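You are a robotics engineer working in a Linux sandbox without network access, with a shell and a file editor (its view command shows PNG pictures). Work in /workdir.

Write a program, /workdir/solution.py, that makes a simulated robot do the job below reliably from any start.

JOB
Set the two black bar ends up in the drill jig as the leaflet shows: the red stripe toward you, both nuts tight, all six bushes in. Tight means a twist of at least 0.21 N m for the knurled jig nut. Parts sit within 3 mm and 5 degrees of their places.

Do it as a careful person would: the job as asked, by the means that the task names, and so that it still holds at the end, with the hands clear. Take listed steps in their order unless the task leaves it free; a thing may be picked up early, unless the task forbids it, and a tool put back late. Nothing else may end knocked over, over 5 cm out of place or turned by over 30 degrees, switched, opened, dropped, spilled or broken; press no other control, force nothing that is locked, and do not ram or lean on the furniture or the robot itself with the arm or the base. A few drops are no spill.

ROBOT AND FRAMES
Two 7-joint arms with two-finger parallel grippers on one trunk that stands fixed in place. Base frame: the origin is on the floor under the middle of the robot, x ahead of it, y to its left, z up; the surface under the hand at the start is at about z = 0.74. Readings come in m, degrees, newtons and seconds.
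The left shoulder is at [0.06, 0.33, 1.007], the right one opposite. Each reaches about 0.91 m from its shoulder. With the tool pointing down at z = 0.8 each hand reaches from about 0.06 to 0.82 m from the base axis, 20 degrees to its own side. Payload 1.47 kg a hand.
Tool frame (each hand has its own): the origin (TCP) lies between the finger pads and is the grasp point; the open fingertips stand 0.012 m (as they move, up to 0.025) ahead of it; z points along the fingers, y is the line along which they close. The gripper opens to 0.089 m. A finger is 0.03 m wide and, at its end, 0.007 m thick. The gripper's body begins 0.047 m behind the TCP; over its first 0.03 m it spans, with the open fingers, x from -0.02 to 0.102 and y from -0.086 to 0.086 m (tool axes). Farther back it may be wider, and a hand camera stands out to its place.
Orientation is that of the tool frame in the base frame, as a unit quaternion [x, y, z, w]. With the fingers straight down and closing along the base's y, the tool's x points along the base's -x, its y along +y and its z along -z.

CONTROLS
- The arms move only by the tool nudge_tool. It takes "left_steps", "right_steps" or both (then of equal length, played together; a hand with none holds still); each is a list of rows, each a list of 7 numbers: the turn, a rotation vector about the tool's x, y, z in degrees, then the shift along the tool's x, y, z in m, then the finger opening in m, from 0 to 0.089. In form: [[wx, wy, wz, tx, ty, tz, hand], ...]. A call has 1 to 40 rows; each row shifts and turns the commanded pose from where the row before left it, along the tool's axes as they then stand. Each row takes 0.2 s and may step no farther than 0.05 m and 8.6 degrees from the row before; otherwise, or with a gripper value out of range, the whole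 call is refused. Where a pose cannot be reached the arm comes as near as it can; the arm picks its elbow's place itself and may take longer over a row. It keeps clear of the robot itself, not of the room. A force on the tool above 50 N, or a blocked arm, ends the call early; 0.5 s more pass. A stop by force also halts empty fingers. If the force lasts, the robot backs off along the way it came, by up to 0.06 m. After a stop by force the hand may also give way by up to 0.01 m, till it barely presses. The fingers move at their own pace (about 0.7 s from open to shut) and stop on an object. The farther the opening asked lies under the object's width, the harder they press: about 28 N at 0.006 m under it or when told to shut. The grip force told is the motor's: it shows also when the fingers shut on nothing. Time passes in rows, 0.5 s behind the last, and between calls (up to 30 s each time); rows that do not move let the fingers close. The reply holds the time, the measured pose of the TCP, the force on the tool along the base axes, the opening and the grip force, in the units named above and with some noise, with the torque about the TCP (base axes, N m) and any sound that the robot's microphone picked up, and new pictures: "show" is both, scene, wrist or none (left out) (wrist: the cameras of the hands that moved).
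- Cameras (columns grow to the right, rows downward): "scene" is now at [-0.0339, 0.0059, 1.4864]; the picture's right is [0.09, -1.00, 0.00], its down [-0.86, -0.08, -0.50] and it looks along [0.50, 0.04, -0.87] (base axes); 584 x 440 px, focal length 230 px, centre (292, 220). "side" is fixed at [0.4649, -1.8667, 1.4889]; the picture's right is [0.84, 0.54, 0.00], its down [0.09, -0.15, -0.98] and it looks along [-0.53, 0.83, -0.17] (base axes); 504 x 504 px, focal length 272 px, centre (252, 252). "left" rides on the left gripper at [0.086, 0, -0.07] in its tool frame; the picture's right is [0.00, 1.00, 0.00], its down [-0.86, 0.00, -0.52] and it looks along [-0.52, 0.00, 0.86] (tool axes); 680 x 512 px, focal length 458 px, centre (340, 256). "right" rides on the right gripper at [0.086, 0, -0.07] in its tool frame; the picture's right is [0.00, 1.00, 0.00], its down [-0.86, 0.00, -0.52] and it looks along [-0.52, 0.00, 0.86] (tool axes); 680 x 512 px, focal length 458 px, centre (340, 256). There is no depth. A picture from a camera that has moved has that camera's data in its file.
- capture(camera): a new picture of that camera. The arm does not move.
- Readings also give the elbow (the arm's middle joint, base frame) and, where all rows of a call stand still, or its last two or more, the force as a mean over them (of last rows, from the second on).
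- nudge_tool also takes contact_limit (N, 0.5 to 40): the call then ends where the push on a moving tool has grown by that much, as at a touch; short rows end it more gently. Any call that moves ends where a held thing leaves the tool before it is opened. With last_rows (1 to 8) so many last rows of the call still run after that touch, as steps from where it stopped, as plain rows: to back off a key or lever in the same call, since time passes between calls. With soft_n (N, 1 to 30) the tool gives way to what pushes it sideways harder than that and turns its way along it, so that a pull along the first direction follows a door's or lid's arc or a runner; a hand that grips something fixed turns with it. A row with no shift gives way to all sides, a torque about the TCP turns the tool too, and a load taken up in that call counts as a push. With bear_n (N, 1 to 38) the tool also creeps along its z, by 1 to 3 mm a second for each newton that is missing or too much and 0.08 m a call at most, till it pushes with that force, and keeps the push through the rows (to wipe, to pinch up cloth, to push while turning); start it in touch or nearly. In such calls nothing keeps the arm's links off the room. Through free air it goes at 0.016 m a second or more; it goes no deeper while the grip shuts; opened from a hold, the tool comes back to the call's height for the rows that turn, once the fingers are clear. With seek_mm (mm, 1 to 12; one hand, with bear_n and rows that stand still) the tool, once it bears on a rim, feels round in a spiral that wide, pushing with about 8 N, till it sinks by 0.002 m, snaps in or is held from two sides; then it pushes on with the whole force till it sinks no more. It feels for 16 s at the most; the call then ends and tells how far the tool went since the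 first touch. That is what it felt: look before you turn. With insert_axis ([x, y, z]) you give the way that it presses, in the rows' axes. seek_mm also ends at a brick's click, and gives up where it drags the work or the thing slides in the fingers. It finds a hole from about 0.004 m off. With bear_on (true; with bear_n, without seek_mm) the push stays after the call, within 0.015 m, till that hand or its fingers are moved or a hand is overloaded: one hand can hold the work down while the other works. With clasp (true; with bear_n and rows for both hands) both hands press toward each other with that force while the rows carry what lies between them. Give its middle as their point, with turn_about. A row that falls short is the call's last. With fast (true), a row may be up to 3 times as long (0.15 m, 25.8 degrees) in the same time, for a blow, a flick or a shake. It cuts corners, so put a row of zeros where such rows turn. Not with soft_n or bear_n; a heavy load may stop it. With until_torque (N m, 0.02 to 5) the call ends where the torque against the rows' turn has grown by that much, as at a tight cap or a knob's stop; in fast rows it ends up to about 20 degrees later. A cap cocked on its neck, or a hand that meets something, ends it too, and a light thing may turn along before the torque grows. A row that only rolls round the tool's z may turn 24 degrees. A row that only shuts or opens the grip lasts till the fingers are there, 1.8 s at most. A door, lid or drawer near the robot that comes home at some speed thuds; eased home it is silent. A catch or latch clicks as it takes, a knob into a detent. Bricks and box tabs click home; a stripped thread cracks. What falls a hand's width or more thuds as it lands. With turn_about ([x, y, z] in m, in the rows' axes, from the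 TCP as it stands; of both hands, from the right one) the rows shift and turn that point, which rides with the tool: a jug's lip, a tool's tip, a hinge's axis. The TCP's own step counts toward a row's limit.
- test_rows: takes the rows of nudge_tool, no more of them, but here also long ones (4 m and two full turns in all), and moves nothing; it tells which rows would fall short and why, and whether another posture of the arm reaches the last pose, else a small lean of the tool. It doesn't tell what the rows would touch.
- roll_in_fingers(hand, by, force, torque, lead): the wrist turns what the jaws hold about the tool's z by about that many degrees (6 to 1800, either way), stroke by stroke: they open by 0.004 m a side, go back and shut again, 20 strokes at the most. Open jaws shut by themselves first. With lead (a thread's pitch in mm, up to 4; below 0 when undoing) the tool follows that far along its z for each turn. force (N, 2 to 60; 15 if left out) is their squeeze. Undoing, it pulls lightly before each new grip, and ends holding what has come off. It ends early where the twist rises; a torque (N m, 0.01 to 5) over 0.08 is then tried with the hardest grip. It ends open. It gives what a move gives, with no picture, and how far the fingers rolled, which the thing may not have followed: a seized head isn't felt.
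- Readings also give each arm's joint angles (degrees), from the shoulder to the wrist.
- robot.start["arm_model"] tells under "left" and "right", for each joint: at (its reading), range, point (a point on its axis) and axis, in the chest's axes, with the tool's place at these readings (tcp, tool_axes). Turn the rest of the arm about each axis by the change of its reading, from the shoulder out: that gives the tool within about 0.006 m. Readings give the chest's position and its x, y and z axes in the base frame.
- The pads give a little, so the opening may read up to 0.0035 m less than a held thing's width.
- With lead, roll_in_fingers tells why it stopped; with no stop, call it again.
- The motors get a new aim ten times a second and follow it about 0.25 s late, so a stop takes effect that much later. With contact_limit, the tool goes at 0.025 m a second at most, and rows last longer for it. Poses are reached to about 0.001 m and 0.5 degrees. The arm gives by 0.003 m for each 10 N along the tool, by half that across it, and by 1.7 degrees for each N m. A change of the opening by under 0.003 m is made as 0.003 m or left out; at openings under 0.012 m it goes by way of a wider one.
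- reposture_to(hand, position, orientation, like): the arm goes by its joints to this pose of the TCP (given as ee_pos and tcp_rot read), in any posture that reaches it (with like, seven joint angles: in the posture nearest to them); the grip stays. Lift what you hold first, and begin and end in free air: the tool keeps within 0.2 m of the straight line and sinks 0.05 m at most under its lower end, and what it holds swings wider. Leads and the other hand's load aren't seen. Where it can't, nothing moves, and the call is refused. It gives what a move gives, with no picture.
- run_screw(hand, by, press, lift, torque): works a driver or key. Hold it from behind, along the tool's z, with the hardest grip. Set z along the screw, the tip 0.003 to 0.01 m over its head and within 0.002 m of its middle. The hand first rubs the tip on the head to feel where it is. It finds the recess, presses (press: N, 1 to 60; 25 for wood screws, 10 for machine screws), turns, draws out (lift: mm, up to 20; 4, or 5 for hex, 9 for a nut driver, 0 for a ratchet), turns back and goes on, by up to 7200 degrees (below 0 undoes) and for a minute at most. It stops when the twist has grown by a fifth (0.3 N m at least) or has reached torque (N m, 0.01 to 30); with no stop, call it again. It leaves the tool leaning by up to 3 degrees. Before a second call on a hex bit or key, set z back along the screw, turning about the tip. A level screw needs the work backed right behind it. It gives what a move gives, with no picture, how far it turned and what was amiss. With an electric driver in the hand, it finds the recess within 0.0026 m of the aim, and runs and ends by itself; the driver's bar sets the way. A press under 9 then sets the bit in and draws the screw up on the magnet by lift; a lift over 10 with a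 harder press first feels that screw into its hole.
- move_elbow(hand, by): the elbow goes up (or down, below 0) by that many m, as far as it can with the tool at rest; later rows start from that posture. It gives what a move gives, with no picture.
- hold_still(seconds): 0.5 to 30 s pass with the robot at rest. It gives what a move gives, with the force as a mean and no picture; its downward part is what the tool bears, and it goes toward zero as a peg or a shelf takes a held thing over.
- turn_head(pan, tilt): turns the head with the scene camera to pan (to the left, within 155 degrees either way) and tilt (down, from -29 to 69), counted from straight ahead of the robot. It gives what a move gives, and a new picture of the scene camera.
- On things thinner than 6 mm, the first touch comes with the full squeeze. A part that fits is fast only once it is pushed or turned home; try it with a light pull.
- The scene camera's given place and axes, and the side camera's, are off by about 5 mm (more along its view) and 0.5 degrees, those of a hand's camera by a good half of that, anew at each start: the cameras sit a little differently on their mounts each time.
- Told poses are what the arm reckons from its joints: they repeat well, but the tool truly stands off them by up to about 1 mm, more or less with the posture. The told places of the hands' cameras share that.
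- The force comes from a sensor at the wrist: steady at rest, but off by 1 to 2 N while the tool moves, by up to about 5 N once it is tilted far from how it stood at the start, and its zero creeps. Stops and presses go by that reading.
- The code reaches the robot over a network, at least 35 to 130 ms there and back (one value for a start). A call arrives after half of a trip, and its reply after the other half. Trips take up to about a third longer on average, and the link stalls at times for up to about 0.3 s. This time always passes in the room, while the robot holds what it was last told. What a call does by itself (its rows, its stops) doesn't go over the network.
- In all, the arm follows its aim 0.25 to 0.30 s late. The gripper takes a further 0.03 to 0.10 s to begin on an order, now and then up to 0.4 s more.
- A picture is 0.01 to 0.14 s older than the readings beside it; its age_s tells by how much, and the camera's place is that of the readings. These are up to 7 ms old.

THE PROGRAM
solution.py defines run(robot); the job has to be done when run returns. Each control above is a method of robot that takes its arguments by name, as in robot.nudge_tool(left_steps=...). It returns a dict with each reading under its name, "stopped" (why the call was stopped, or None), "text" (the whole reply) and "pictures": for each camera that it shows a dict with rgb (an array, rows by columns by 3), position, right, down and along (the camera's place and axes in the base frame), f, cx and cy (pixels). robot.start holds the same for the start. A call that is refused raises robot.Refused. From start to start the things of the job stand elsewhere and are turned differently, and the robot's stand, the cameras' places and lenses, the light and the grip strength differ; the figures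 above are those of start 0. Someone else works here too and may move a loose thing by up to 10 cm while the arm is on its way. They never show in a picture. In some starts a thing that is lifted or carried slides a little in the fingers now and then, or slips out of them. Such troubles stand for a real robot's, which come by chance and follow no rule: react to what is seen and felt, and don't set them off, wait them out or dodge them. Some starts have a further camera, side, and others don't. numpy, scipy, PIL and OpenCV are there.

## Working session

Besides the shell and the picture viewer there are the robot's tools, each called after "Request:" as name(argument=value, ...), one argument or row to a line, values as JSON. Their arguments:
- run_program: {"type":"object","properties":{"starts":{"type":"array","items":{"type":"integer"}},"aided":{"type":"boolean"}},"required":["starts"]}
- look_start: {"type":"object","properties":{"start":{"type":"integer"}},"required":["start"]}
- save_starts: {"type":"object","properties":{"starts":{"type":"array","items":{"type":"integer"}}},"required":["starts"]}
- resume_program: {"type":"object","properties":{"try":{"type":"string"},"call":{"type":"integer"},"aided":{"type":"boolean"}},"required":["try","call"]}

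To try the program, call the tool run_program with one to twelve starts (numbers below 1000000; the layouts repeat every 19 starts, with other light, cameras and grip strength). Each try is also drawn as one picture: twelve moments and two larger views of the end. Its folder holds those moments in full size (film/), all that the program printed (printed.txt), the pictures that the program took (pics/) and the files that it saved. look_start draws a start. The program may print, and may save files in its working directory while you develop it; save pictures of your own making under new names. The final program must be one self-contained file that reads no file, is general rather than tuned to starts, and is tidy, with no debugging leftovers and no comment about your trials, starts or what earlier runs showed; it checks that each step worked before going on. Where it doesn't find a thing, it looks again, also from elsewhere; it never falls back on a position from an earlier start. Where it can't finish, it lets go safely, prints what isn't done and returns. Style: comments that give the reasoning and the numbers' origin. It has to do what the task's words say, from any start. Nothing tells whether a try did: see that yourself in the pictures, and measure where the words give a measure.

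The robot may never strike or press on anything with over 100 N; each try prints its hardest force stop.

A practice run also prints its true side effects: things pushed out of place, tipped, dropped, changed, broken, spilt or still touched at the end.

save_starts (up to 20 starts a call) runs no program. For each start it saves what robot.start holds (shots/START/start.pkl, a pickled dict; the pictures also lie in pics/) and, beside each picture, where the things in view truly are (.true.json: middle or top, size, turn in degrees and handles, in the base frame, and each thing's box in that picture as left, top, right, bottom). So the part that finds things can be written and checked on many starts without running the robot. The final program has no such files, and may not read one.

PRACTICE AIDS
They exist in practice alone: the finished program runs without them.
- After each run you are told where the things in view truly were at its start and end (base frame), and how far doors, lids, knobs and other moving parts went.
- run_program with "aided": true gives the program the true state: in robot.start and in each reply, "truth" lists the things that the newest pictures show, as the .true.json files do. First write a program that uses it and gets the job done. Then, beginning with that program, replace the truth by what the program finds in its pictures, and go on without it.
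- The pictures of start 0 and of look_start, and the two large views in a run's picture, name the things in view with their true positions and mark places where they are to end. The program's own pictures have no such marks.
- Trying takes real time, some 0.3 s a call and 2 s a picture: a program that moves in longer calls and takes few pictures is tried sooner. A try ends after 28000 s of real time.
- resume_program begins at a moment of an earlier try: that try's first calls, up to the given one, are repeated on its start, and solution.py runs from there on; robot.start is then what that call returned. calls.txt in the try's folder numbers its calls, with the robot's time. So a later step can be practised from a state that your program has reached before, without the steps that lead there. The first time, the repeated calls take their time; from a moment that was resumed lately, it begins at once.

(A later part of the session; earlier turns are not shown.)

```bash
cd /workdir && cat src/p6_parts.py
```

```text
# ----------------------------------------------------------------- the parts

@dataclass
class Grip:
    """A way to hold a part."""
    width: float            # between the pads
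    tool: np.ndarray        # the tool, in the part's frame
    pinch: np.ndarray       # the middle of the contact, in the tool's frame
    cost: float

    @property
    def wide(self):
        """The opening on the way there and back: 3.5 mm to spare on either side."""
        return self.width + 7 * MM

    @property
    def shut(self):
        """The opening that gives the full squeeze."""
        return self.width - 7 * MM

    def fits(self, opening):
        """Whether the part is between the pads, which give by up to 3.5 mm."""
        return -4.5 * MM < opening - self.width < 1.5 * MM

    def suits(self, frame):
        """Whether, on a part so placed, the hand is off the bench, leans under 70 degrees and closes level within 52."""
        tool = frame @ self.tool
        return tool[2, 2] < -0.34 and abs(tool[2, 1]) < 0.79 and lowest(hand_shape(self.wide), tool) > BENCH + 0.3 * MM


def way_out(tool):
    """The steepest way that keeps a part in the middle between open fingers, as the shift for each m of rise."""
    up = UP - tool[:3, 1] * tool[2, 1]
    return up / up[2]


def stations(tool):
    """The poses on the way down to a grip: at the height for carrying, at 90 mm over it, and there."""
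    return [at_height(tool, CARRY), shifted(tool, way_out(tool) * 0.09), tool]


ASIDE = 5               # the cost of a grip that serves only to set a part down elsewhere
ROUND = 15              # a round part is tried from every 15 degrees


def pinch(width, z, yaw=0, x=0, y=0, pitch=0, roll=0, lean=0, off=0, depth=5, cost=0):
    """A grip on a point of a part, which lies depth behind the fingertips and off from their middle (mm).

    yaw, pitch and roll turn the line along which the fingers close; lean turns the hand about that line.
    """
    contact = pose(off * MM, 0, tip_length(width * MM) - depth * MM)
    line = pose(x * MM, y * MM, z * MM, yaw, pitch, roll)
    return Grip(width * MM, line @ tool_pose(0, 0, 0, lean=lean) @ inverse(contact), contact, cost)


def leant(width, z, offs=(2, 5, 8, 11), cost=ASIDE, **line):
    """Taken with the hand leant one way and set down with it leant the other, a part is turned over.

    The nearer to a corner of the pads it is held, the farther the hand can lean over the bench.
    """
    return [pinch(width, z, lean=lean, off=side * off, depth=4, cost=cost + off / 4, **line)
            for lean in range(5, 360, 10) for off in offs for side in (1, -1)]


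def end_to_end(length):
    """This takes a round part that has rolled up against something."""
    return [pinch(length, length / 2, roll=90, off=off, depth=3, cost=ASIDE + 2) for off in (0, 11, -11)]


@dataclass(eq=False)
class Kind:
    name: str
    shape: Shape
    colour: str
    repeats: int                # it is the same after every so many degrees about its z
    grips: list
    depth: float                # mm from where it enters its seat to where it is let go,
    stop: float = 0.0           # and from there to where it is home
    rests: tuple = ((0, 0),)    # pitch and roll when it stands as it should, and when it has fallen over
    tumbles: list = ()          # the grips for when it has

    @cached_property
    def turns(self):
        return [pose(yaw=yaw) for yaw in range(0, 360, self.repeats)]

    @cached_property
    def fallen_grips(self):
        """Those of the tumbles in which the hand touches the part with its pads alone."""
        return [grip for grip in self.tumbles
                if hand_shape(grip.width + 2 * MM).gap(apply(inverse(grip.tool), self.shape.skin)) > 0]

    def stances(self, rest, z, step):
        """Its poses in one of its ways to rest at the height z, with the yaw in steps."""
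        tilt = pose(pitch=rest[0], roll=rest[1])
        span = self.repeats if upright(tilt) else 360
        return [pose(z=z - lowest(self.shape, tilt), yaw=yaw) @ tilt for yaw in range(0, span, step)]


def bush(name, radius, bore, colour):
    """A bush looks round, but its pin goes into the plate only within 15 degrees of every quarter turn.

    The pads hold it 8 mm off their middle, which keeps them clear of its neighbour.
    """
    return Kind(name, bush_shape(radius, bore), colour, 90,
                [pinch(2 * radius, 18, yaw, off=-8) for yaw in range(0, 90, 15)], 11,
                rests=((0, 0), (90, 0), (180, 0)),
                tumbles=leant(2 * radius, 18) + leant(2 * radius - 4, 4, (8, 11)) + end_to_end(22))


# On its side a spigot rests on its collar and its post's end.
SPIGOT = Kind("spigot", spigot_shape(), "metal", ROUND, [pinch(22, 35)], 16,
              rests=((0, 0), (101.3, 0), (180, 0)), tumbles=leant(22, 40) + leant(30, 21, (2, 8)) + end_to_end(48))
# In its pocket a saddle can be held only by its ends: beside it stands a stud.
SADDLE = Kind("saddle", saddle_shape(), "metal", 180, [pinch(30, 16, 90), pinch(44, 21, cost=ASIDE)], 8,
              rests=((0, 0), (90, 0), (0, 90), (180, 0)), tumbles=leant(44, 17) + leant(44, 11) + leant(30, 10, yaw=90))
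# Held by the ring, a bar end is put on the spigot most exactly.  From its side it is rolled up by its bent end.
# From its back it can be rolled only by 40 degrees, from where it topples onto its side.
BAR = Kind("bar end", bar_shape(), "black", 360,
           [grip for yaw in (0, 180) for grip in (pinch(32.6, 11, yaw), pinch(22, 10, yaw, x=60, cost=ASIDE))], 22,
           rests=((1.3, 0), (2.3, 90), (2.3, -90), (-8, 140), (-10, 180)),
           tumbles=[pinch(22, 12.5, yaw, x=x, roll=roll, cost=ASIDE + abs(x - 60) / 20)
                    for x, yaw, roll in product((35, 60, 80), (0, 180), range(0, 360, 30))]
           + [pinch(22, 33, x=122, pitch=-40.5, roll=roll, lean=lean, off=off, cost=ASIDE)
              for roll, lean, off in product((90, -90), range(0, 360, 30), (8, -8))])
SLEEVE = Kind("sleeve", ring_shape(0, 35, 10, 5), "red", ROUND, [pinch(20, 27)], STUD_TOP,
              rests=((0, 0), (90, 0)), tumbles=leant(20, 25) + end_to_end(35))
PLATE = Kind("bridge plate", plate_shape(), "metal", 360,
             [pinch(56, 8, yaw, y=y, cost=abs(y) / 10) for y in range(-30, 31, 10) for yaw in (90, -90)], STUD_TOP - 35)
# A washer is so thin that the fingertips reach 4 mm past it where they can; it then slides down the last
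# of its stud by itself.  Where it lies flat, they go down till they touch what it lies on.
FLUSH = pinch(23, 6.5, cost=4)
WASHER = Kind("washer", ring_shape(0, 5, 11.5, 5), "metal", ROUND, [pinch(23, 1), FLUSH], STUD_TOP - 54, stop=7,
              rests=((0, 0), (90, 0)), tumbles=leant(23, 2.5, cost=0))
# A nut slides down its stud to where the thread begins.
NUT = Kind("nut", nut_shape(), "black", ROUND, [pinch(29.5, 11)], STUD_TOP - 60, stop=8,
           rests=((0, 0), (49, 0), (90, 0), (180, 0)), tumbles=leant(29.5, 13) + leant(29.5, 10.5) + end_to_end(17))
BUSHES = SMALL, MIDDLE, LARGE = (bush("small bush", 6, 2.7, "metal"), bush("middle bush", 7, 3.7, "black"),
                                 bush("large bush", 8, 4.7, "brass"))

# What stands in the parts block: how far from its middle, either way, and how high over its top (mm).
IN_BLOCK = {SPIGOT: (150, -15), WASHER: (205, 9), SMALL: (100, -10), MIDDLE: (60, -10), LARGE: (20, -10)}


@dataclass(eq=False)
class Step:
    """Putting a part in its seat (in the jig's frame, or for a bush in the plate's), or tightening it there."""
    kind: Kind
    seat: np.ndarray
    tighten: bool = False

    def __str__(self):
        side = {-1: "right ", 0: "", 1: "left "}[np.sign(self.seat[1, 3])]
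        return f"{'tighten' if self.tighten else 'put in'} the {side}{self.kind.name}"


def pair(kind, x, y, z, yaw=0):
    return [Step(kind, pose(x * MM, side * y * MM, z * MM, yaw)) for side in (1, -1)]


# In the leaflet's order (mm).  The first nut is gone over again, in case the second one has eased it.
# The small bushes lie farthest from the stripe; all fit 45 degrees off the way they stand in the block.
NUTS = pair(NUT, POCKET_X, STUD_Y, 52)
STEPS = [*pair(SPIGOT, HOLE_X, LANE_Y, -16), *pair(SADDLE, POCKET_X, LANE_Y, -8), *pair(BAR, HOLE_X, LANE_Y, 10.3),
         *pair(SLEEVE, POCKET_X, STUD_Y, 0), Step(PLATE, pose(POCKET_X * MM, 0, 35 * MM)),
         *pair(WASHER, POCKET_X, STUD_Y, 47), *NUTS, *[Step(NUT, NUTS[i].seat, tighten=True) for i in (0, 1, 0)],
         *pair(SMALL, 18, LANE_Y, 1, 45), *pair(MIDDLE, 0, LANE_Y, 1, 45), *pair(LARGE, -18, LANE_Y, 1, 45)]


class Part(Thing):
    def __init__(self, kind, frame, base=None, askew=0):
        super().__init__(kind.shape, frame, base)
        self.kind = kind
        self.askew = askew          # by how many degrees it may be tilted otherwise than is thought

    def __str__(self):
        return self.kind.name

    def fit(self, views, across, yaw, known, **options):
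        """Fits it where it rests, from so many mm and degrees off; gives the share of its edges met."""
        slack = (across, across, 0.5 + self.askew / 3, self.askew, self.askew, yaw)
        return fit(self, views, slack, known, pivot=pose(*self.frame[:3, 3]), **options)


def likeness(part, share, views, known):
    """The share of edges met times the agreement in colour.

    It is 0.4 to 1 for a true part, and 0.25 at most for what only resembles one.
    """
    return share * agreement(part, part.kind.colour, views, known)


def matches(kind, views, known, grounds, rests):
    """What might be a kind of part among the things not known yet, each with its likeness; the best first.

    grounds are heights, each with an area of the map.
    """
    found = []
    for (z, area), rest in product(grounds, rests):
        for frame in search(kind.shape, kind.colour, kind.stances(rest, z, 4), views, known, area)[:4]:
            part = Part(kind, frame)
            if kind is PLATE:           # only the stripe tells its front from its back
                part.frame = max((frame, frame @ pose(yaw=180)),
                                 key=lambda turned: agreement(Thing(STRIPE, turned), "red", views, []))
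            found.append((likeness(part, part.fit(views, 3, 4, known), views, known), part))
    return sorted(found, key=lambda match: -match[0])


def puzzle_out(kind, starts, views, known):
    """The likeness and the part in its best pose, if it may lean on things at any angle.

    It is fitted freely from each start, and then from ever smaller shifts and turns of the best poses so far.
    """
    middle, size = pose(*kind.shape.skin.mean(0)), np.ptp(kind.shape.corners, axis=0).max()
    random = np.random.default_rng(0)

    def match(frame):
        part = Part(kind, frame, askew=1)
        share = fit(part, views, (4, 4, 4, 12, 12, 12), known, pivot=frame @ middle, reach=12)
        return likeness(part, share, views, known), part

    found = [match(frame) for frame in starts]
    for spread in np.linspace(1, 0.2, 80):
        found.sort(key=lambda match: -match[0])
        jolt = twist(spread * random.normal(size=6) * np.repeat([5 * MM, 25 * MM / size], 3))
        found.append(match(found[random.integers(min(4, len(found)))][1].frame @ middle @ jolt @ inverse(middle)))
    score, part = max(found, key=lambda match: match[0])
    if kind in (SLEEVE, WASHER) and part.frame[2, 2] < 0:       # their ends are alike
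        part.frame = part.frame @ pose(z=kind.shape.corners[:, 2].max(), pitch=180)
    if kind.repeats <= 90:      # how a round part is turned about its axis doesn't show, so its y is taken as level
        part.frame = part.frame @ pose(yaw=np.degrees(np.arctan2(part.frame[2, 1], part.frame[2, 0])))
    part.frame = shifted(part.frame, UP * max(BENCH - lowest(part.shape, part.frame), 0))
    return score, part


def colour_met(part, frames, views):
    """For each of some poses of a part, how much of its colour the pictures show at its top."""
    core = part.shape.skin[part.shape.skin[:, 2] > part.shape.corners[:, 2].max() - 8 * MM] * (0.8, 0.8, 1)
    scores = np.zeros(len(frames))
    for view in views:
        pixels = view.project(np.array([apply(frame, core) for frame in frames]))[0].astype(np.float32)
        mask = view.mask(part.kind.colour).astype(np.float32)
        scores += cv2.remap(mask, pixels[..., 0], pixels[..., 1], cv2.INTER_LINEAR).mean(1)
    return scores


def strays(views, known, area):
    """Points in whatever else stands on the bench (nothing there is over 75 mm tall)."""
    plain = [view.mask("bench") & ~view.mask("beech") for view in views]
    other = [grow(grow(view.clear & ~bench & ~view.covered(known, 4), -3), 3) for view, bench in zip(views, plain)]
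    points, standing = [], area
    for z in BENCH + np.arange(2, 76, 4) * MM:
        standing = standing & np.any([view.on_map(mask, z) > 0.5 for view, mask in zip(views, other)], axis=0)
        standing &= np.all([view.on_map(grow(grow(mask, -4), 4), z) < 0.5 for view, mask in zip(views, plain)], axis=0)
        points.append(MAP[standing] + UP * z)
    return np.vstack(points)
```

```bash
cd /workdir && cat src/p7_bench.py
```

```text
# --------------------------------------------------------- knowing the bench

class Bench:
    """The two hands, and all that they have found on the bench."""

    def __init__(self, robot):
        readings = dict(robot.start)
        self.left, self.right = self.hands = [Hand(robot, name, readings) for name in HANDS]
        self.start_views = [hand.view(robot.start) for hand in self.hands]
        self.room = Room(self.start_views)
        for hand, other in zip(self.hands, self.hands[::-1]):
            hand.room, hand.other = self.room, other
        self.hand = self.left           # the one at work; the other is parked
        self.jig = self.block = None
        self.jig_by = {}                # where each arm reckons the jig to be
        self.todo = list(STEPS)
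        self.parts = []                 # those that are still to go in
        self.seated = []
        self.fallen = set()             # the kinds of part of which one may lie anyhow
        self.strays = np.zeros((0, 3))
        self.vacant = None              # the area in which nothing else stood at first

    @property
    def known(self):
        return [thing for thing in (self.jig, self.block, *self.parts, *self.seated) if thing]

    @property
    def plate(self):
        """The bridge plate, once it is on the jig."""
        return next((part for part in self.seated if part.kind is PLATE), None)

    def survey(self, attempt):
        """Looks over the bench and finds what is on it."""
        self.change_to(self.left)
        views = self.overview(attempt)
        if self.left not in self.jig_by:
            self.room.survey(views + self.start_views)
            stances = [pose(z=JIG_TOP, yaw=yaw) for yaw in range(-20, 21, 2)]
            self.jig = Thing(JIG, self.locate("jig", JIG, "green", stances, views, []))
            self.calibrate()
            self.room.survey(views + self.start_views)      # now to 2 mm instead of 8
        self.room.blank_leaflets(views)
        self.parts = [part for part in self.parts if part.base not in (None, self.block)]
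        # Colours alone can't tell a part in its place in the block from one that has fallen across it.
        self.find_block(views, self.fallen if attempt % 2 == 0 else ())
        for kind in (PLATE, BAR, SLEEVE, SADDLE, NUT, *IN_BLOCK):
            for _ in range(self.missing(kind) * (kind not in self.fallen)):
                found = matches(kind, views, self.known, [(BENCH, self.room.area)], kind.rests[:1])
                self.parts += [part for score, part in found[:1] if score > 0.3]
        if self.vacant is not None:     # what is still missing has fallen, or has been knocked over
            for kind in dict.fromkeys(step.kind for step in self.todo):
                self.find_fallen(kind, views)
        self.strays = strays(views, self.known, self.room.area)
        if self.vacant is None:
            taken = cKDTree(self.strays[:, :2]).query(MAP[..., :2], distance_upper_bound=3 * MM)[0] < 1
            self.vacant = self.room.area & ~grow(grow(taken, 6), -6)

    def overview(self, attempt):
        """Four pictures from 0.4 m up, two looking left and two right, show the whole work.

        What they have missed may show from farther ahead or farther back.
        """
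        self.left.set_fingers(OPEN)
        spots = ((self.room.wall - 0.2, 90), (0.08, 90), (-0.05, -90), (0.2, -90))
        rows = (0.47, *((), (), (0.6,), (0.33,))[attempt % 4])
        return self.views_from([tool_pose(x, y, 1.08, yaw, lean=10) for x in rows for y, yaw in spots])

    def views_from(self, tools):
        """Pictures from those of some poses that the hand can get to."""
        views = []
        for tool in tools:
            with suppress(OutOfReach):
                self.hand.travel(tool)
                views.append(self.hand.look())
        return views

    def locate(self, name, shape, colour, stances, views, known):
        frames = search(shape, colour, stances, views, known, self.room.area)
        if not frames:
            raise Trouble(f"the {name} isn't to be seen")
        return frames[0]

    def change_to(self, hand):
        if hand.other.at_work:
            hand.other.park()
        self.hand = hand
        if hand in self.jig_by:
            self.jig.frame = self.jig_by[hand]
        elif self.jig_by:
            self.calibrate()

    def calibrate(self):
        """Learns how a camera sits on its hand, from four pictures of the jig with only the wrist turned."""
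        hand = self.hand
        away = self.jig.frame[:2, 3] - hand.arm.shoulder[:2]
        spot = hand.arm.shoulder[:2] + unit(away) * min(np.linalg.norm(away), 0.64)
        yaw = np.degrees(np.arctan2(away[1], away[0]))      # there the wrist would be at its stop
        views = self.views_from([tool_pose(*spot, 0.94, yaw + turn) for turn in (45, 135, 225, 315)])
        if len(views) < 3 or fit(self.jig, views, (10, 10, 0, 0, 0, 2), self.known, reach=14, calibrate=True) < 0.5:
            raise Trouble(f"the {hand.name} camera doesn't show the jig as it should be")
        self.jig_by[hand] = self.jig.frame

    def find_block(self, views, but):
        """Finds the parts block, and what stands in it but for some kinds of part."""
        stances = [pose(z=BLOCK_TOP, yaw=yaw) for yaw in range(-20, 21)]
        block = self.block = Thing(BLOCK, self.locate("parts block", BLOCK, "beech", stances, views, [self.jig]))
        parts = [Part(kind, block.frame @ pose(0, side * y * MM, z * MM), block)
                 for kind, (y, z) in IN_BLOCK.items() for side in (1, -1)]
        fit(block, views, (3, 0, 0.5, 0, 0, 2), self.known + parts, reach=10)
        # The washers hide its ends, so the colours of what stands in it tell its place lengthwise.
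        shifts = np.arange(-40, 41)
        frames = [block.frame @ pose(y=y * MM) for y in shifts]
        scores = np.array([colour_met(part, [frame @ part.place for frame in frames], views) for part in parts])
        best = np.argmax(scores.sum(0) - 0.01 * np.abs(shifts))
        block.frame = frames[best]
        for index in np.argsort(-scores[:, best]):
            # A full place scores 0.7 or more, an empty one 0.
            if scores[index, best] > 0.35 and self.missing(parts[index].kind) and parts[index].kind not in but:
                self.parts.append(parts[index])

    def find_fallen(self, kind, views):
        """Finds the missing parts of a kind, however they lie: roughly in the overview, then from close by."""
        if self.missing(kind) == 0:
            return
        plates = [part for part in self.parts + self.seated if part.kind is PLATE]
        grounds = [(BENCH, self.vacant)]
        # It may lie on the block, on the plate, on the jig, or on what stands up to 35 mm high in the jig.
        for thing, top in [(self.block, 0), *product(plates, [12]), *product([self.jig], (0, 18, 35))]:
            area = thing.outside(MAP.reshape(-1, 3) + UP * thing.frame[2, 3]).reshape(MAP.shape[:2]) < 3 * MM
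            grounds.append((thing.frame[2, 3] + top * MM, area))
        for view, plate in product(views, plates):
            view.look_past(plate)
        spots = []
        for _, rough in matches(kind, views, self.known, grounds, kind.rests):
            spot = rough.skin.mean(0) * (1, 1, 0)
            if len(spots) == 5 or self.missing(kind) == 0:
                break
            if not self.vacant[np.linalg.norm(MAP - spot, axis=2) < 2 * CELL].any() or any(
                    np.linalg.norm(spot - other) < 0.025 for other in spots):
                continue
            spots.append(spot)
            close = self.close_views(spot, 0.92 if kind in (BAR, PLATE) else 0.88) or views
            for view, plate in product(close, plates):
                view.look_past(plate)
            near = [(z, area & (np.linalg.norm(MAP - spot, axis=2) < 0.1)) for z, area in grounds]
            starts = [part.frame for _, part in matches(kind, close, self.known, near, kind.rests)]
            score, part = puzzle_out(kind, [rough.frame, *starts], close, self.known)
            note("   puzzled", kind.name, round(score, 2), (part.skin.mean(0) / MM).round(), part.frame[2, :3].round(2))
            if score > 0.35:
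                self.parts.append(part)

    def close_views(self, spot, height):
        """Pictures of a spot from several sides, by whichever hand gets there."""
        for hand in self.hands:
            self.change_to(hand)
            hand.set_fingers(OPEN)
            views = self.views_from([shifted(tool_pose(0, 0, height, yaw), spot) for yaw in (45, 135, 225, 315)])
            if len(views) > 1:
                self.room.blank_leaflets(views)
                return views
        return []

    def missing(self, kind):
        wanted = sum(step.kind is kind and not step.tighten for step in self.todo)
        return wanted - sum(part.kind is kind for part in self.parts)

    # Choosing how to take hold

    def obstacles(self, part, around, reach=0.33):
        """Points on everything but a part, as far round a place as the hand reaches."""
        points = np.vstack([self.strays] + [thing.skin for thing in self.known if thing is not part])
        return points[np.linalg.norm(points[:, :2] - around[:2, 3], axis=1) < reach]

    def best_turn(self, hand, part, frame, grip):
        """Of the like poses of a part at a place, the one in which a grip suits a hand best; and the cost."""
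        points, shape = self.obstacles(part, frame), hand_shape(grip.wide)

        def gap(tool):                  # the least one on the way down
            back, gaps = inverse(tool), [0.02]
            for height in (0, 0.012, 0.025, 0.045, 0.07):
                if gaps[-1] > 0:
                    gaps.append(shape.gap(apply(back, points - way_out(tool) * height)))
            return min(gaps)

        frames = [frame @ turn for turn in part.kind.turns if grip.suits(frame @ turn)]
        gaps = np.array([gap(turned @ grip.tool) for turned in frames])
        frames, gaps = np.array(frames)[gaps > 0.5 * MM], gaps[gaps > 0.5 * MM]
        if len(frames) == 0:
            return np.inf, None
        tools = frames @ grip.tool
        angles, costs = hand.rate([station for tool in tools for station in stations(tool)], grip.wide)
        costs = costs.reshape(len(tools), 3, -1).max(1) + 0.1 * np.abs(angles[::3, :, 6] - hand.angles[6])
        slant = 5 * np.abs(tools[:, 2, 1]) + 4 * (1 + tools[:, 2, 2])
        costs = costs.min(1) + 6 * np.exp(-gaps / (3 * MM)) + slant
        return costs.min(), frames[costs.argmin()]

    def holds(self, part, source, target, aside=False):
        """The ways to take a part that may do for a target too, the best first: cost, hand, grip and like pose."""
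        kind, holds = part.kind, []
        for grip in kind.grips if upright(source) and upright(target) else kind.fallen_grips:
            if (aside or grip.cost < ASIDE) and all(any(grip.suits(frame @ turn) for turn in kind.turns)
                                                    for frame in (source, target)):
                for hand in self.hands:
                    cost, frame = self.best_turn(hand, part, source, grip)
                    # A change of hands takes time, and the right one has farther to reach.
                    cost += grip.cost + 3 * (hand is not self.hand) + (hand is self.right)
                    if np.isfinite(cost):
                        holds.append((cost, hand, grip, frame))
        return sorted(holds, key=lambda hold: hold[0])

    def choose(self, part, holds, target):
        """The hand, grip and like pose of the hold that is best with a target, or None."""
        best = (np.inf, None)
        for cost, hand, grip, frame in holds:
            if cost < best[0]:
                cost += self.best_turn(hand, part, target, grip)[0]
            if cost < best[0]:
                best = cost, (hand, grip, frame)
        return best[1]

    def plan(self, part, source, target, aside=False):
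        return self.choose(part, self.holds(part, source, target, aside), target)

    def free_spots(self, part, rest):
        """Forty poses for a part on the bench: the roomiest, and of those the nearest to the jig, first."""
        ghosts = [apply(self.jig.frame @ step.seat, BAR.shape.skin) for step in STEPS if step.kind is BAR]
        taken = cKDTree(np.vstack([self.obstacles(part, self.jig.frame, 1), *ghosts,
                                   MAP[grow(self.room.area, 16) & ~grow(self.room.area, 15)]])[:, :2])
        cells = MAP[::10, ::10][self.room.area[::10, ::10]]
        spots = []
        for stance in part.kind.stances(rest, BENCH, 45):
            outline = apply(stance, part.shape.skin[::len(part.shape.skin) // 60])
            room = taken.query((cells[:, None] + outline)[..., :2])[0].min(1)
            costs = 0.1 * np.linalg.norm(cells[:, :2] - self.jig.frame[:2, 3], axis=1) - np.minimum(room, 0.05)
            costs[room < 0.01] = np.inf
            while np.isfinite(costs.min()):
                cell = cells[costs.argmin()]
                spots.append((costs.min(), shifted(stance, cell)))
                costs[np.linalg.norm(cells - cell, axis=1) < 0.05] = np.inf
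        return [frame for _, frame in sorted(spots, key=lambda spot: spot[0])[:40]]

    def placings(self, part, source, rest):
        """The free spots that a part can be brought to, to rest in some way; each with the choice of hold."""
        spots = self.free_spots(part, rest)
        holds = self.holds(part, source, spots[0], aside=True) if spots else []
        for spot in spots:
            choice = self.choose(part, holds, spot)
            if choice:
                yield spot, choice
```

```bash
cd /workdir && cat src/p8_job.py; cat d_log.py e_slip.py
```

```text
# ------------------------------------------------------------------- the job

# Where a part is tried in turn: mm toward the shoulder, mm to the side, and degrees about its axis.
TRIES = [(0, 0, 0), (0, 0, 0), (0.7, 0, 0), (0, 0.7, 0), (0, -0.7, 0), (-0.8, 0, 0), (1.2, 1, 0), (1.2, -1, 0)]
BUSH_TRIES = [(0, 0, turn) for turn in (0, 30, -30, 0, 15, -15)]
LEEWAY = 2.6 * MM       # a part that is home is seen up to 1.8 mm higher


class Job(Bench):
    def work(self):
        while self.todo:
            self.carry_out(self.todo[0])
            del self.todo[0]

    def carry_out(self, step):
        """Does a step.  Whatever goes wrong, it frees the hand, looks over the bench and tries again."""
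        for attempt in range(10):
            try:
                if attempt:
                    self.free_hand()
                if attempt or self.vacant is None:
                    self.survey(attempt)
                if step.kind is BAR:
                    self.clear_the_way()
                return self.tighten(step) if step.tighten else self.bring(step)
            except Trouble as trouble:
                print(f"Trying to {step}: {trouble}.")
                if attempt or isinstance(trouble, Lost):
                    self.fallen.add(step.kind)
        raise Trouble(f"there is no way to {step}")

    def bring(self, step):
        # One that is stuck in its seat comes first.  Of two loose ones, the one
        # that lies farther left goes to the left side, which is done first.
        base = self.plate if step.kind in BUSHES else self.jig
        part = max((part for part in self.parts if part.kind is step.kind),
                   key=lambda part: (part.base is base, part.frame[1, 3]), default=None)
        if part is None:
            raise Trouble("none is to be seen")
        seat = shifted(step.seat, UP * part.kind.stop * MM)
        for _ in range(5):              # one that is upside down takes up to four moves to stand up
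            choice = self.plan(part, part.frame, base.frame @ seat)
            if choice:
                break
            self.move_aside(part, base.frame @ seat)
        else:
            raise Trouble(f"no hand can take the {part}")
        self.take(part, *choice)
        try:
            self.insert(base, seat)
        except Lost:                    # if it slipped out over its seat, it may have fallen into it
            if np.linalg.norm((part.frame - base.frame @ seat)[:2, 3]) > 5 * MM:
                raise
            part.pass_to(base)
            part.place = pose(*seat[:3, 3], yaw_of(part.place))
        self.withdraw(choice[1])
        self.confirm(part, (base.frame @ step.seat)[2, 3], part.kind.stop * MM)
        self.parts.remove(part)
        self.seated.append(part)

    def tighten(self, step):
        """Runs a nut down its thread (M8, 1.25 mm a turn) to 0.3 N m, which is well over the 0.21 asked for."""
        nut = min((part for part in self.seated if part.kind is NUT),
                  key=lambda part: distance(part.frame, self.jig.frame @ step.seat))
        choice = self.plan(nut, nut.frame, nut.frame)
        if choice is None:
            raise Trouble("no hand can reach it")
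        self.reach_for(nut, *choice)
        hand, stopped = self.hand, None
        for _ in range(6):              # a call lasts a minute, or about three turns; it takes six
            stopped = hand.call("roll_in_fingers", hand=hand.name, by=1800, force=20, torque=0.3, lead=1.25)["stopped"]
            hand.aim = hand.tool
            if stopped:
                break
        self.withdraw(choice[1])
        self.confirm(nut, (self.jig.frame @ step.seat)[2, 3], 0)
        if "rose to the torque" not in (stopped or ""):
            raise Trouble(f"it doesn't take the torque ({stopped})")

    def confirm(self, part, z, allowed):
        """Sees that a part is at most so much above its home at the height z; else notes where it is."""
        home = at_height(part.frame, z)
        starts = [shifted(home, UP * up * MM) for up in range(0, 13, 3)]
        for _ in range(2):              # from close by, and then from higher up
            share = refit(part, starts, [self.hand.look()], (0.6, 0.6, 1.5, 1.5, 1.5, 1), self.known, reach=8)
            self.rise()
            if share > 0.5:
                break
        note("   seen", round(share, 2), ((inverse(home) @ part.frame)[:3, 3] / MM).round(2), turn_between(home, part.frame).round(1))
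        if share <= 0.5:
            part.frame = home
            self.lose(part)
            raise Lost(f"the {part} isn't to be seen in its place")
        proud = part.frame[2, 3] - z
        if proud > allowed + LEEWAY:
            part.askew = 3
            raise Trouble(f"the {part} stands {proud / MM:.0f} mm too high")
        part.frame, part.askew = shifted(home, UP * proud * (proud > LEEWAY)), 0

    def lose(self, part):
        """The next survey is to look for a part anew."""
        if part in self.parts:
            part.pass_to(None)

    # Making room

    def clear_the_way(self):
        """Moves the parts out that the bar ends, which overhang the jig, would hem in."""
        ghosts = [Part(BAR, self.jig.frame @ step.seat) for step in STEPS if step.kind is BAR]
        points = cKDTree(np.vstack([ghost.skin[:, :2] for ghost in ghosts]))
        for part in [part for part in self.parts if part.base is None and part.kind is not BAR]:
            gap = points.query(part.skin[:, :2])[0].min()
            if gap < 0.07:
                self.parts += ghosts
                hemmed_in = gap < 0.015 or not self.holds(part, part.frame, part.frame)
                del self.parts[-2:]
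                if hemmed_in and self.holds(part, part.frame, part.frame, aside=True):
                    self.move_aside(part, at_height(self.jig.frame, OVER_ALL))

    def move_aside(self, part, target):
        """Stands a part up at a free place, from where it can be taken to its target.

        If that can't be done in one go, it is laid on its side where it can be stood up.
        One that is upside down gains by any move.
        """
        def leads_on(spot):
            if upright(spot):
                return self.plan(part, spot, target)
            return any(leads_on(stood) for stood, _ in self.placings(part, spot, part.kind.rests[0]))

        for rest in part.kind.rests:
            for spot, choice in self.placings(part, part.frame, rest):
                if part.frame[2, 2] < -0.5 and not upright(spot) or leads_on(spot):
                    self.take(part, *choice)
                    self.put_down(spot)
                    if spot[2, 2] < -0.5:
                        raise Lost(f"the {part} was set down where it may topple")
                    return
        raise Trouble(f"no hand can take the {part}")

    # Taking

    def reach_for(self, part, hand, grip, frame):
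        """Brings a hand's open fingers round a part, which is taken to be in the like pose frame."""
        part.frame = frame
        self.change_to(hand)
        tool = part.frame @ grip.tool
        hand.set_fingers(grip.wide)
        hand.travel(*stations(tool))
        # Look from 90 mm up, and again with the fingertips 8 mm over it.
        up = way_out(tool)
        over = part.skin[:, 2].max() + 8 * MM - lowest(finger_shape(grip.wide), tool)
        views = []
        for height, slack, reach in ((0.09, 4, 14), (over, 1, 6)):
            if hand.feel(shifted(part.frame @ grip.tool, up * height), 5 * MM, 6):
                raise Trouble(f"the fingers met something over the {part}")
            views.append(hand.look())
            part.fit(views, slack, slack, self.known, reach=reach)
            # Unless something hides it, it has to show in the newest picture: someone may have moved it.
            # The share of its edges met is over 0.4 if it is there, and about 0.1 if not.
            if (len(visible_edges(views[-1], part, self.known)[0]) > 30
                    and fit(part, views[-1:], (0.3, 0.3, 0.3, 0, 0, 0), self.known, reach=2) < 0.3):
                self.lose(part)
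                raise Trouble(f"the {part} isn't where it was")
        tool = part.frame @ grip.tool
        hand.move(shifted(tool, up * over))
        hand.feel(tool, 3 * MM, 6)
        if hand.tool[2, 3] > tool[2, 3] + 2 * MM:
            raise Trouble(f"the fingers met something beside the {part}")

    def take(self, part, hand, grip, frame):
        self.reach_for(part, hand, grip, frame)
        if grip is FLUSH:
            hand.feel(shifted(hand.aim, UP * -2.5 * MM), 1 * MM, 2)
        width = hand.set_fingers(grip.shut)
        if not grip.fits(width):
            raise Trouble(f"the fingers shut to {width / MM:.1f} mm on the {part}")
        hand.part, hand.grip = part, grip
        part.pass_to(hand)
        part.place = shifted(part.place, (0, -(part.place @ grip.tool)[1, 3], 0))    # the pads have centred it
        hand.move(shifted(hand.aim, UP * 18 * MM), 4 * MM)
        self.rise()

    def rise(self):
        if self.hand.aim[2, 3] < CARRY - MM:
            self.hand.move(at_height(self.hand.aim, CARRY))

    # Setting down

    def carry(self, frame, height):
        """Brings the held part so many mm over a place.

        Gives the like pose that the hand holds it for, and whether it met something on its way down.
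        """
        hand, part = self.hand, self.hand.part
        cost, frame = self.best_turn(hand, part, frame, hand.grip)
        if not np.isfinite(cost):
            raise OutOfReach(f"the hand can't bring the {part} there")
        tool = frame @ inverse(part.place)
        above = shifted(tool, UP * height * MM)
        if distance(hand.aim, above) > 5 * MM or np.linalg.norm(turn_between(hand.aim, above)) > 5:
            self.rise()
            hand.travel(*stations(tool))
        return frame, hand.feel(above, 5 * MM, 6)

    def see_hold(self, view):
        """A part may have slid down between the pads, or swung about the line between them; tells if it is found."""
        hand, part = self.hand, self.hand.part
        pads, before = hand.tool @ hand.grip.pinch, part.frame
        starts = [shifted(pads @ pose(pitch=pitch) @ inverse(pads) @ before, UP * -slid * MM)
                  for pitch in (0, 6, -6, 12, -12) for slid in (0, 3, 6, -3)]
        found = refit(part, starts, [view], (0.5, 0.3, 1.2, 0.5, 2, 0.7), self.known, pivot=pads, reach=8) > 0.45
        if not found:
            part.frame = before
        return found

    def insert(self, base, seat):
        """Puts the held part into its seat; if it sticks, draws it out and tries anew."""
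        hand, part = self.hand, self.hand.part
        height = part.kind.depth + 10
        for inward, aside, turn in BUSH_TRIES if part.kind in BUSHES else TRIES:
            with suppress(OutOfReach):
                frame, touched = self.carry(base.frame @ seat @ pose(yaw=turn), height)
                place, view = inverse(base.frame) @ frame, hand.look()
                if touched or not self.see_hold(view):
                    raise Trouble(f"the {part} isn't in the fingers as it was, or something is in its way")
                self.see_base(base, view)
                # A push makes the arm give way outward, so it starts 0.3 mm toward the shoulder.
                toward = unit((hand.arm.shoulder - frame[:3, 3]) * (1, 1, 0))
                shift = (0.3 + inward) * toward + aside * np.cross(UP, toward)
                tool = shifted(base.frame @ place @ inverse(part.place), shift * MM)
                if self.push_home(tool):
                    hand.let_go(base)
                    part.place = place
                    return
                hand.move(shifted(hand.aim, UP * 8 * MM), 2 * MM)
                hand.move(shifted(tool, UP * height * MM), 4 * MM)
        raise Trouble(f"the {part} doesn't go in")

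    def see_base(self, base, view):
        """The tool stands off its told pose by up to 1 mm, by posture: so the seat is found in this very one."""
        hand, above = self.hand, self.hand.aim
        if hand.part.kind is PLATE:     # it hides the jig, which has to be seen from beside it
            hand.move(shifted(above, base.frame[:3, :3] @ (-0.08, 0, 0.02)))
            view = hand.look()
        share = fit(base, [view], (1, 1, 0.5, 0, 0, 0.3), self.known)
        if hand.aim is not above:
            hand.move(above)
        if share < 0.45:
            raise Trouble(f"the place for the {hand.part} doesn't look as it should")

    def push_home(self, tool):
        """Lowers the held part from just over its seat; tells whether the tool got down to its pose."""
        hand, kind = self.hand, self.hand.part.kind
        force = 8 if kind is NUT else 12

        def short():
            return (hand.tool[2, 3] - tool[2, 3]) / MM

        hand.settle(shifted(tool, UP * (kind.depth + 2.5) * MM))
        # Aimed 5 mm into the seat, the arm pushes with about 8 N if the part stays on the rim.
        hand.feel(shifted(tool, UP * (kind.depth - 5) * MM), 1.5 * MM, force)
        note("   mouth", round(short() - kind.depth, 2), hand.read("force"))
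        if short() > kind.depth - 3 and kind not in BUSHES:
            # On a chamfer, giving way to the side (0.2 mm for each N) lets it slide in.
            tool = shifted(tool, np.clip(0.2 * hand.read("force") * (1, 1, 0), -1, 1) * MM)
            hand.feel(shifted(tool, UP * (kind.depth - 6) * MM), 1 * MM, force)
            note("   gave", round(short() - kind.depth, 2), hand.read("force"))
        if short() > kind.depth - 3:
            return False
        if short() < 7 or not hand.feel(shifted(tool, UP * 4 * MM), 3 * MM, force):
            hand.feel(shifted(tool, UP * -4 * MM), 1.5 * MM, force)
        note("   home", round(short(), 2), hand.read("force"))
        return short() < 2.5

    def put_down(self, spot):
        """Sets the held part down at a free spot on the bench."""
        hand, part, grip = self.hand, self.hand.part, self.hand.grip
        frame, touched = self.carry(spot, 20)
        if not touched:
            if self.see_hold(hand.look()):
                hand.move(shifted(frame @ inverse(part.place), UP * 5 * MM), 4 * MM)
            hand.feel(at_height(hand.aim, (frame @ inverse(part.place))[2, 3] - 8 * MM), 1 * MM, 2.5)
        hand.let_go(None)
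        part.frame, part.askew = frame, 0
        self.withdraw(grip)
        self.rise()

    def withdraw(self, grip):
        self.hand.set_fingers(grip.wide)
        self.hand.move(shifted(self.hand.aim, way_out(self.hand.aim) * 25 * MM), 5 * MM)

    def free_hand(self):
        """Sets down what the hand holds, and lifts the hand clear."""
        hand, part = self.hand, self.hand.part
        if part:
            self.rise()
            for rest in part.kind.rests:
                for spot in self.free_spots(part, rest):
                    if hand.part and np.isfinite(self.best_turn(hand, part, spot, hand.grip)[0]):
                        with suppress(OutOfReach):
                            self.put_down(spot)
        if hand.part:                   # with no free spot in reach, it goes on what lies below
            hand.feel(at_height(hand.aim, BENCH), 4 * MM, 4)
            hand.let_go(None)
        hand.set_fingers(max(hand.opening, hand.read("width") + 7 * MM))
        self.rise()


def run(robot):
    job = Job(robot)
    try:
        job.work()
    except Trouble as trouble:
        print(f"Giving up, since {trouble}.  Not done: {'; '.join(map(str, job.todo))}.")
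        with suppress(Trouble):
            job.free_hand()
    with suppress(Trouble):
        job.hand.park()
# ---- development logging (not part of the final program)
import pickle as _pickle, sys as _sys, time as _time, io as _io, base64 as _b64, zlib as _zlib, builtins as _bi
_log=open('log.txt','w'); _views=[]; _fits=[]; _n=[0]; _robot=[None]
np.set_printoptions(precision=2,suppress=True,linewidth=200)
def note(*a): _bi.print(*a,file=_log,flush=True)
def print(*a): _bi.print(*a); note('!! ',*a)
def _six(T): return np.r_[T[:3,3]*1e3,Rotation.from_matrix(T[:3,:3]).as_rotvec(degrees=True)]
class _Spy:
    def __init__(s,robot): s._r=robot; s.start=robot.start; s.Refused=robot.Refused; s.job=None
    def __getattr__(s,control):
        def call(**k):
            name=k.get('hand') or ('left' if 'left_steps' in k else 'right')
            try: r=getattr(s._r,control)(**k)
            except s.Refused as e: note('   REFUSED',control,e); raise
            _n[0]+=1
            rows=k.get(name+'_steps'); opts={a:b for a,b in k.items() if not a.endswith('_steps') and a not in('position','orientation','like','hand')}
            st=str(r['stopped'] or '').replace("the force on the tool changed by as much as was asked; the commanded pose now lies on the row's line, as far along as the tool got",'TOUCH')
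            extra={a:b for a,b in r.items() if a not in('pictures','truth','text','stopped','time') and not a.startswith(('left_','right_','chest','head','stopped in')) and 'joints allow' not in a and b}
            note('   c%d %s %s%s %s t%.0f'%(_n[0],name[0],control[:5],len(rows) if rows else '',opts or '',r['time']),(np.array(r[name+'_ee_pos'])*1e3).round(1),'F',np.array(r[name+'_force']),'w%.1f'%(r[name+'_width']*1e3),'q3 %.0f'%r[name+'_joint angles'][2],'STOP '+st if st else '',extra or '')
            if control=='roll_in_fingers' and r['stopped'] and 'rose to' not in r['stopped']: note('   TEXT',r['text'][:600])
            return r
        return call
_view=Hand.view
def _lview(self,reply):
    v=_view(self,reply); v.n=len(_views); _views.append((self.name,reply['pictures'][self.name],self.tool,float(self.read('width')),reply.get('truth'))); return v
Hand.view=_lview
_fit=fit
def _name(t): return t.kind.name if hasattr(t,'kind') else 'jig' if t.shape is JIG else 'block' if t.shape is BLOCK else '?'
def fit(thing,views,slack,others=(),pivot=None,**k):
    F=thing.frame; q=_fit(thing,views,slack,others,pivot,**k); P=F if pivot is None else pivot
    who=_sys._getframe(1).f_code.co_name
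    if who in('refit','fit'): who=_sys._getframe(2).f_code.co_name
    _fits.append(dict(who=who,name=_name(thing),views=[v.n for v in views],before=F,after=thing.frame,pivot=pivot,slack=slack,mount=views[0].camera.mount,others=[(_name(o),o.frame) for o in others if o is not thing],share=q,k=k))
    if who not in('matches','match'): note('  f%d %s %s v%s share %.2f moved'%(len(_fits)-1,who,_name(thing),[v.n for v in views],q),_six(inverse(P)@thing.frame@inverse(F)@P),*(['agree %.2f'%agreement(thing,thing.kind.colour,views,others)] if who in() else []))
    return q
def _globals():
    G={k:v for k,v in globals().items() if isinstance(v,(Kind,Shape)) or (isinstance(v,type) and v.__module__==Job.__module__)}
    G.update({'step%d'%i:s for i,s in enumerate(STEPS)}); G.update({'shape '+s.kind.name:s.kind.shape for s in STEPS}); G['robot']=_robot[0]; return G
class _P(_pickle.Pickler):
    def __init__(s,f): super().__init__(f); s.ids={id(v):k for k,v in _globals().items()}
    def persistent_id(s,o): return s.ids.get(id(o))
class _U(_pickle.Unpickler):
    def persistent_load(s,k): return _globals()[k]
def _wrap(cls,name):
    f=getattr(cls,name)
    def g(self,*a,**k):
        note('== %s'%name,*[str(x)+(str((x.frame[:3,3]*1e3).round(1)) if isinstance(x,Part) else '') for x in a if isinstance(x,(Part,Step))])
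        if name=='carry_out' and self.vacant is not None:
            if self.vacant is not None: self.start_views=[]
            b=_io.BytesIO(); _P(b).dump(self); open('state_%d.z'%_n[0],'wb').write(_zlib.compress(b.getvalue())); note('   state',_n[0])
        r=f(self,*a,**k)
        if name=='survey': note('   stock',[(str(p),(p.frame[:3,3]*1e3).round().astype(int).tolist())+(() if upright(p.frame) else (p.frame[2,:3].round(2).tolist(),)) for p in self.parts if p.base is None])
        return r
    setattr(cls,name,g)
for _m in ('carry_out','reach_for','insert','put_down','survey','move_aside','free_hand'): _wrap(Job,_m)
_run=run
def run(robot):
    global Job
    robot=_robot[0]=_Spy(robot)
    if '_STATE' in globals():
        _n[0]=_CALL; job=_U(_io.BytesIO(_zlib.decompress(_b64.b64decode(_STATE)))).load(); job.left.readings.update(robot.start)
        _new=Job.__new__; _init=Job.__init__
        Job.__init__=lambda self,robot: self.__dict__.update(job.__dict__)
    try: _run(robot)
    finally: _pickle.dump(_views,open('views.pkl','wb')); _pickle.dump(_fits,open('fits.pkl','wb'))
# dev test of the recovery: lets go of some parts on the way
_carry=Job.carry; _done=set(); _rng=[None]; _SEED=1; _P_DROP=0.3
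def carry(self,frame,height):
    hand=self.hand; step=self.todo[0]
    if _rng[0] is None: _rng[0]=np.random.default_rng([_SEED,int(abs(self.jig.frame[0,3]*1e3)),int(abs(self.jig.frame[1,3]*1e3))])
    r=_rng[0]
    if id(step) not in _done and hand.part.kind is step.kind and upright(hand.part.frame):
        _done.add(id(step))
        if r.random()<_P_DROP:
            self.rise(); a=hand.aim
            T=shifted(a,(frame[:3,3]-a[:3,3])*(1,1,0)*r.uniform(0,1))
            T=T@twist(np.r_[0,0,0,r.normal(size=2)*(0.08 if step.kind is PLATE else 0.2),0])
            try: hand.travel(T)
            except OutOfReach: pass
            note('== DROP',step,(hand.part.frame[:3,3]*1e3).round())
            hand.set_fingers(hand.grip.width+5*MM)
    return _carry(self,frame,height)
Job.carry=carry
```

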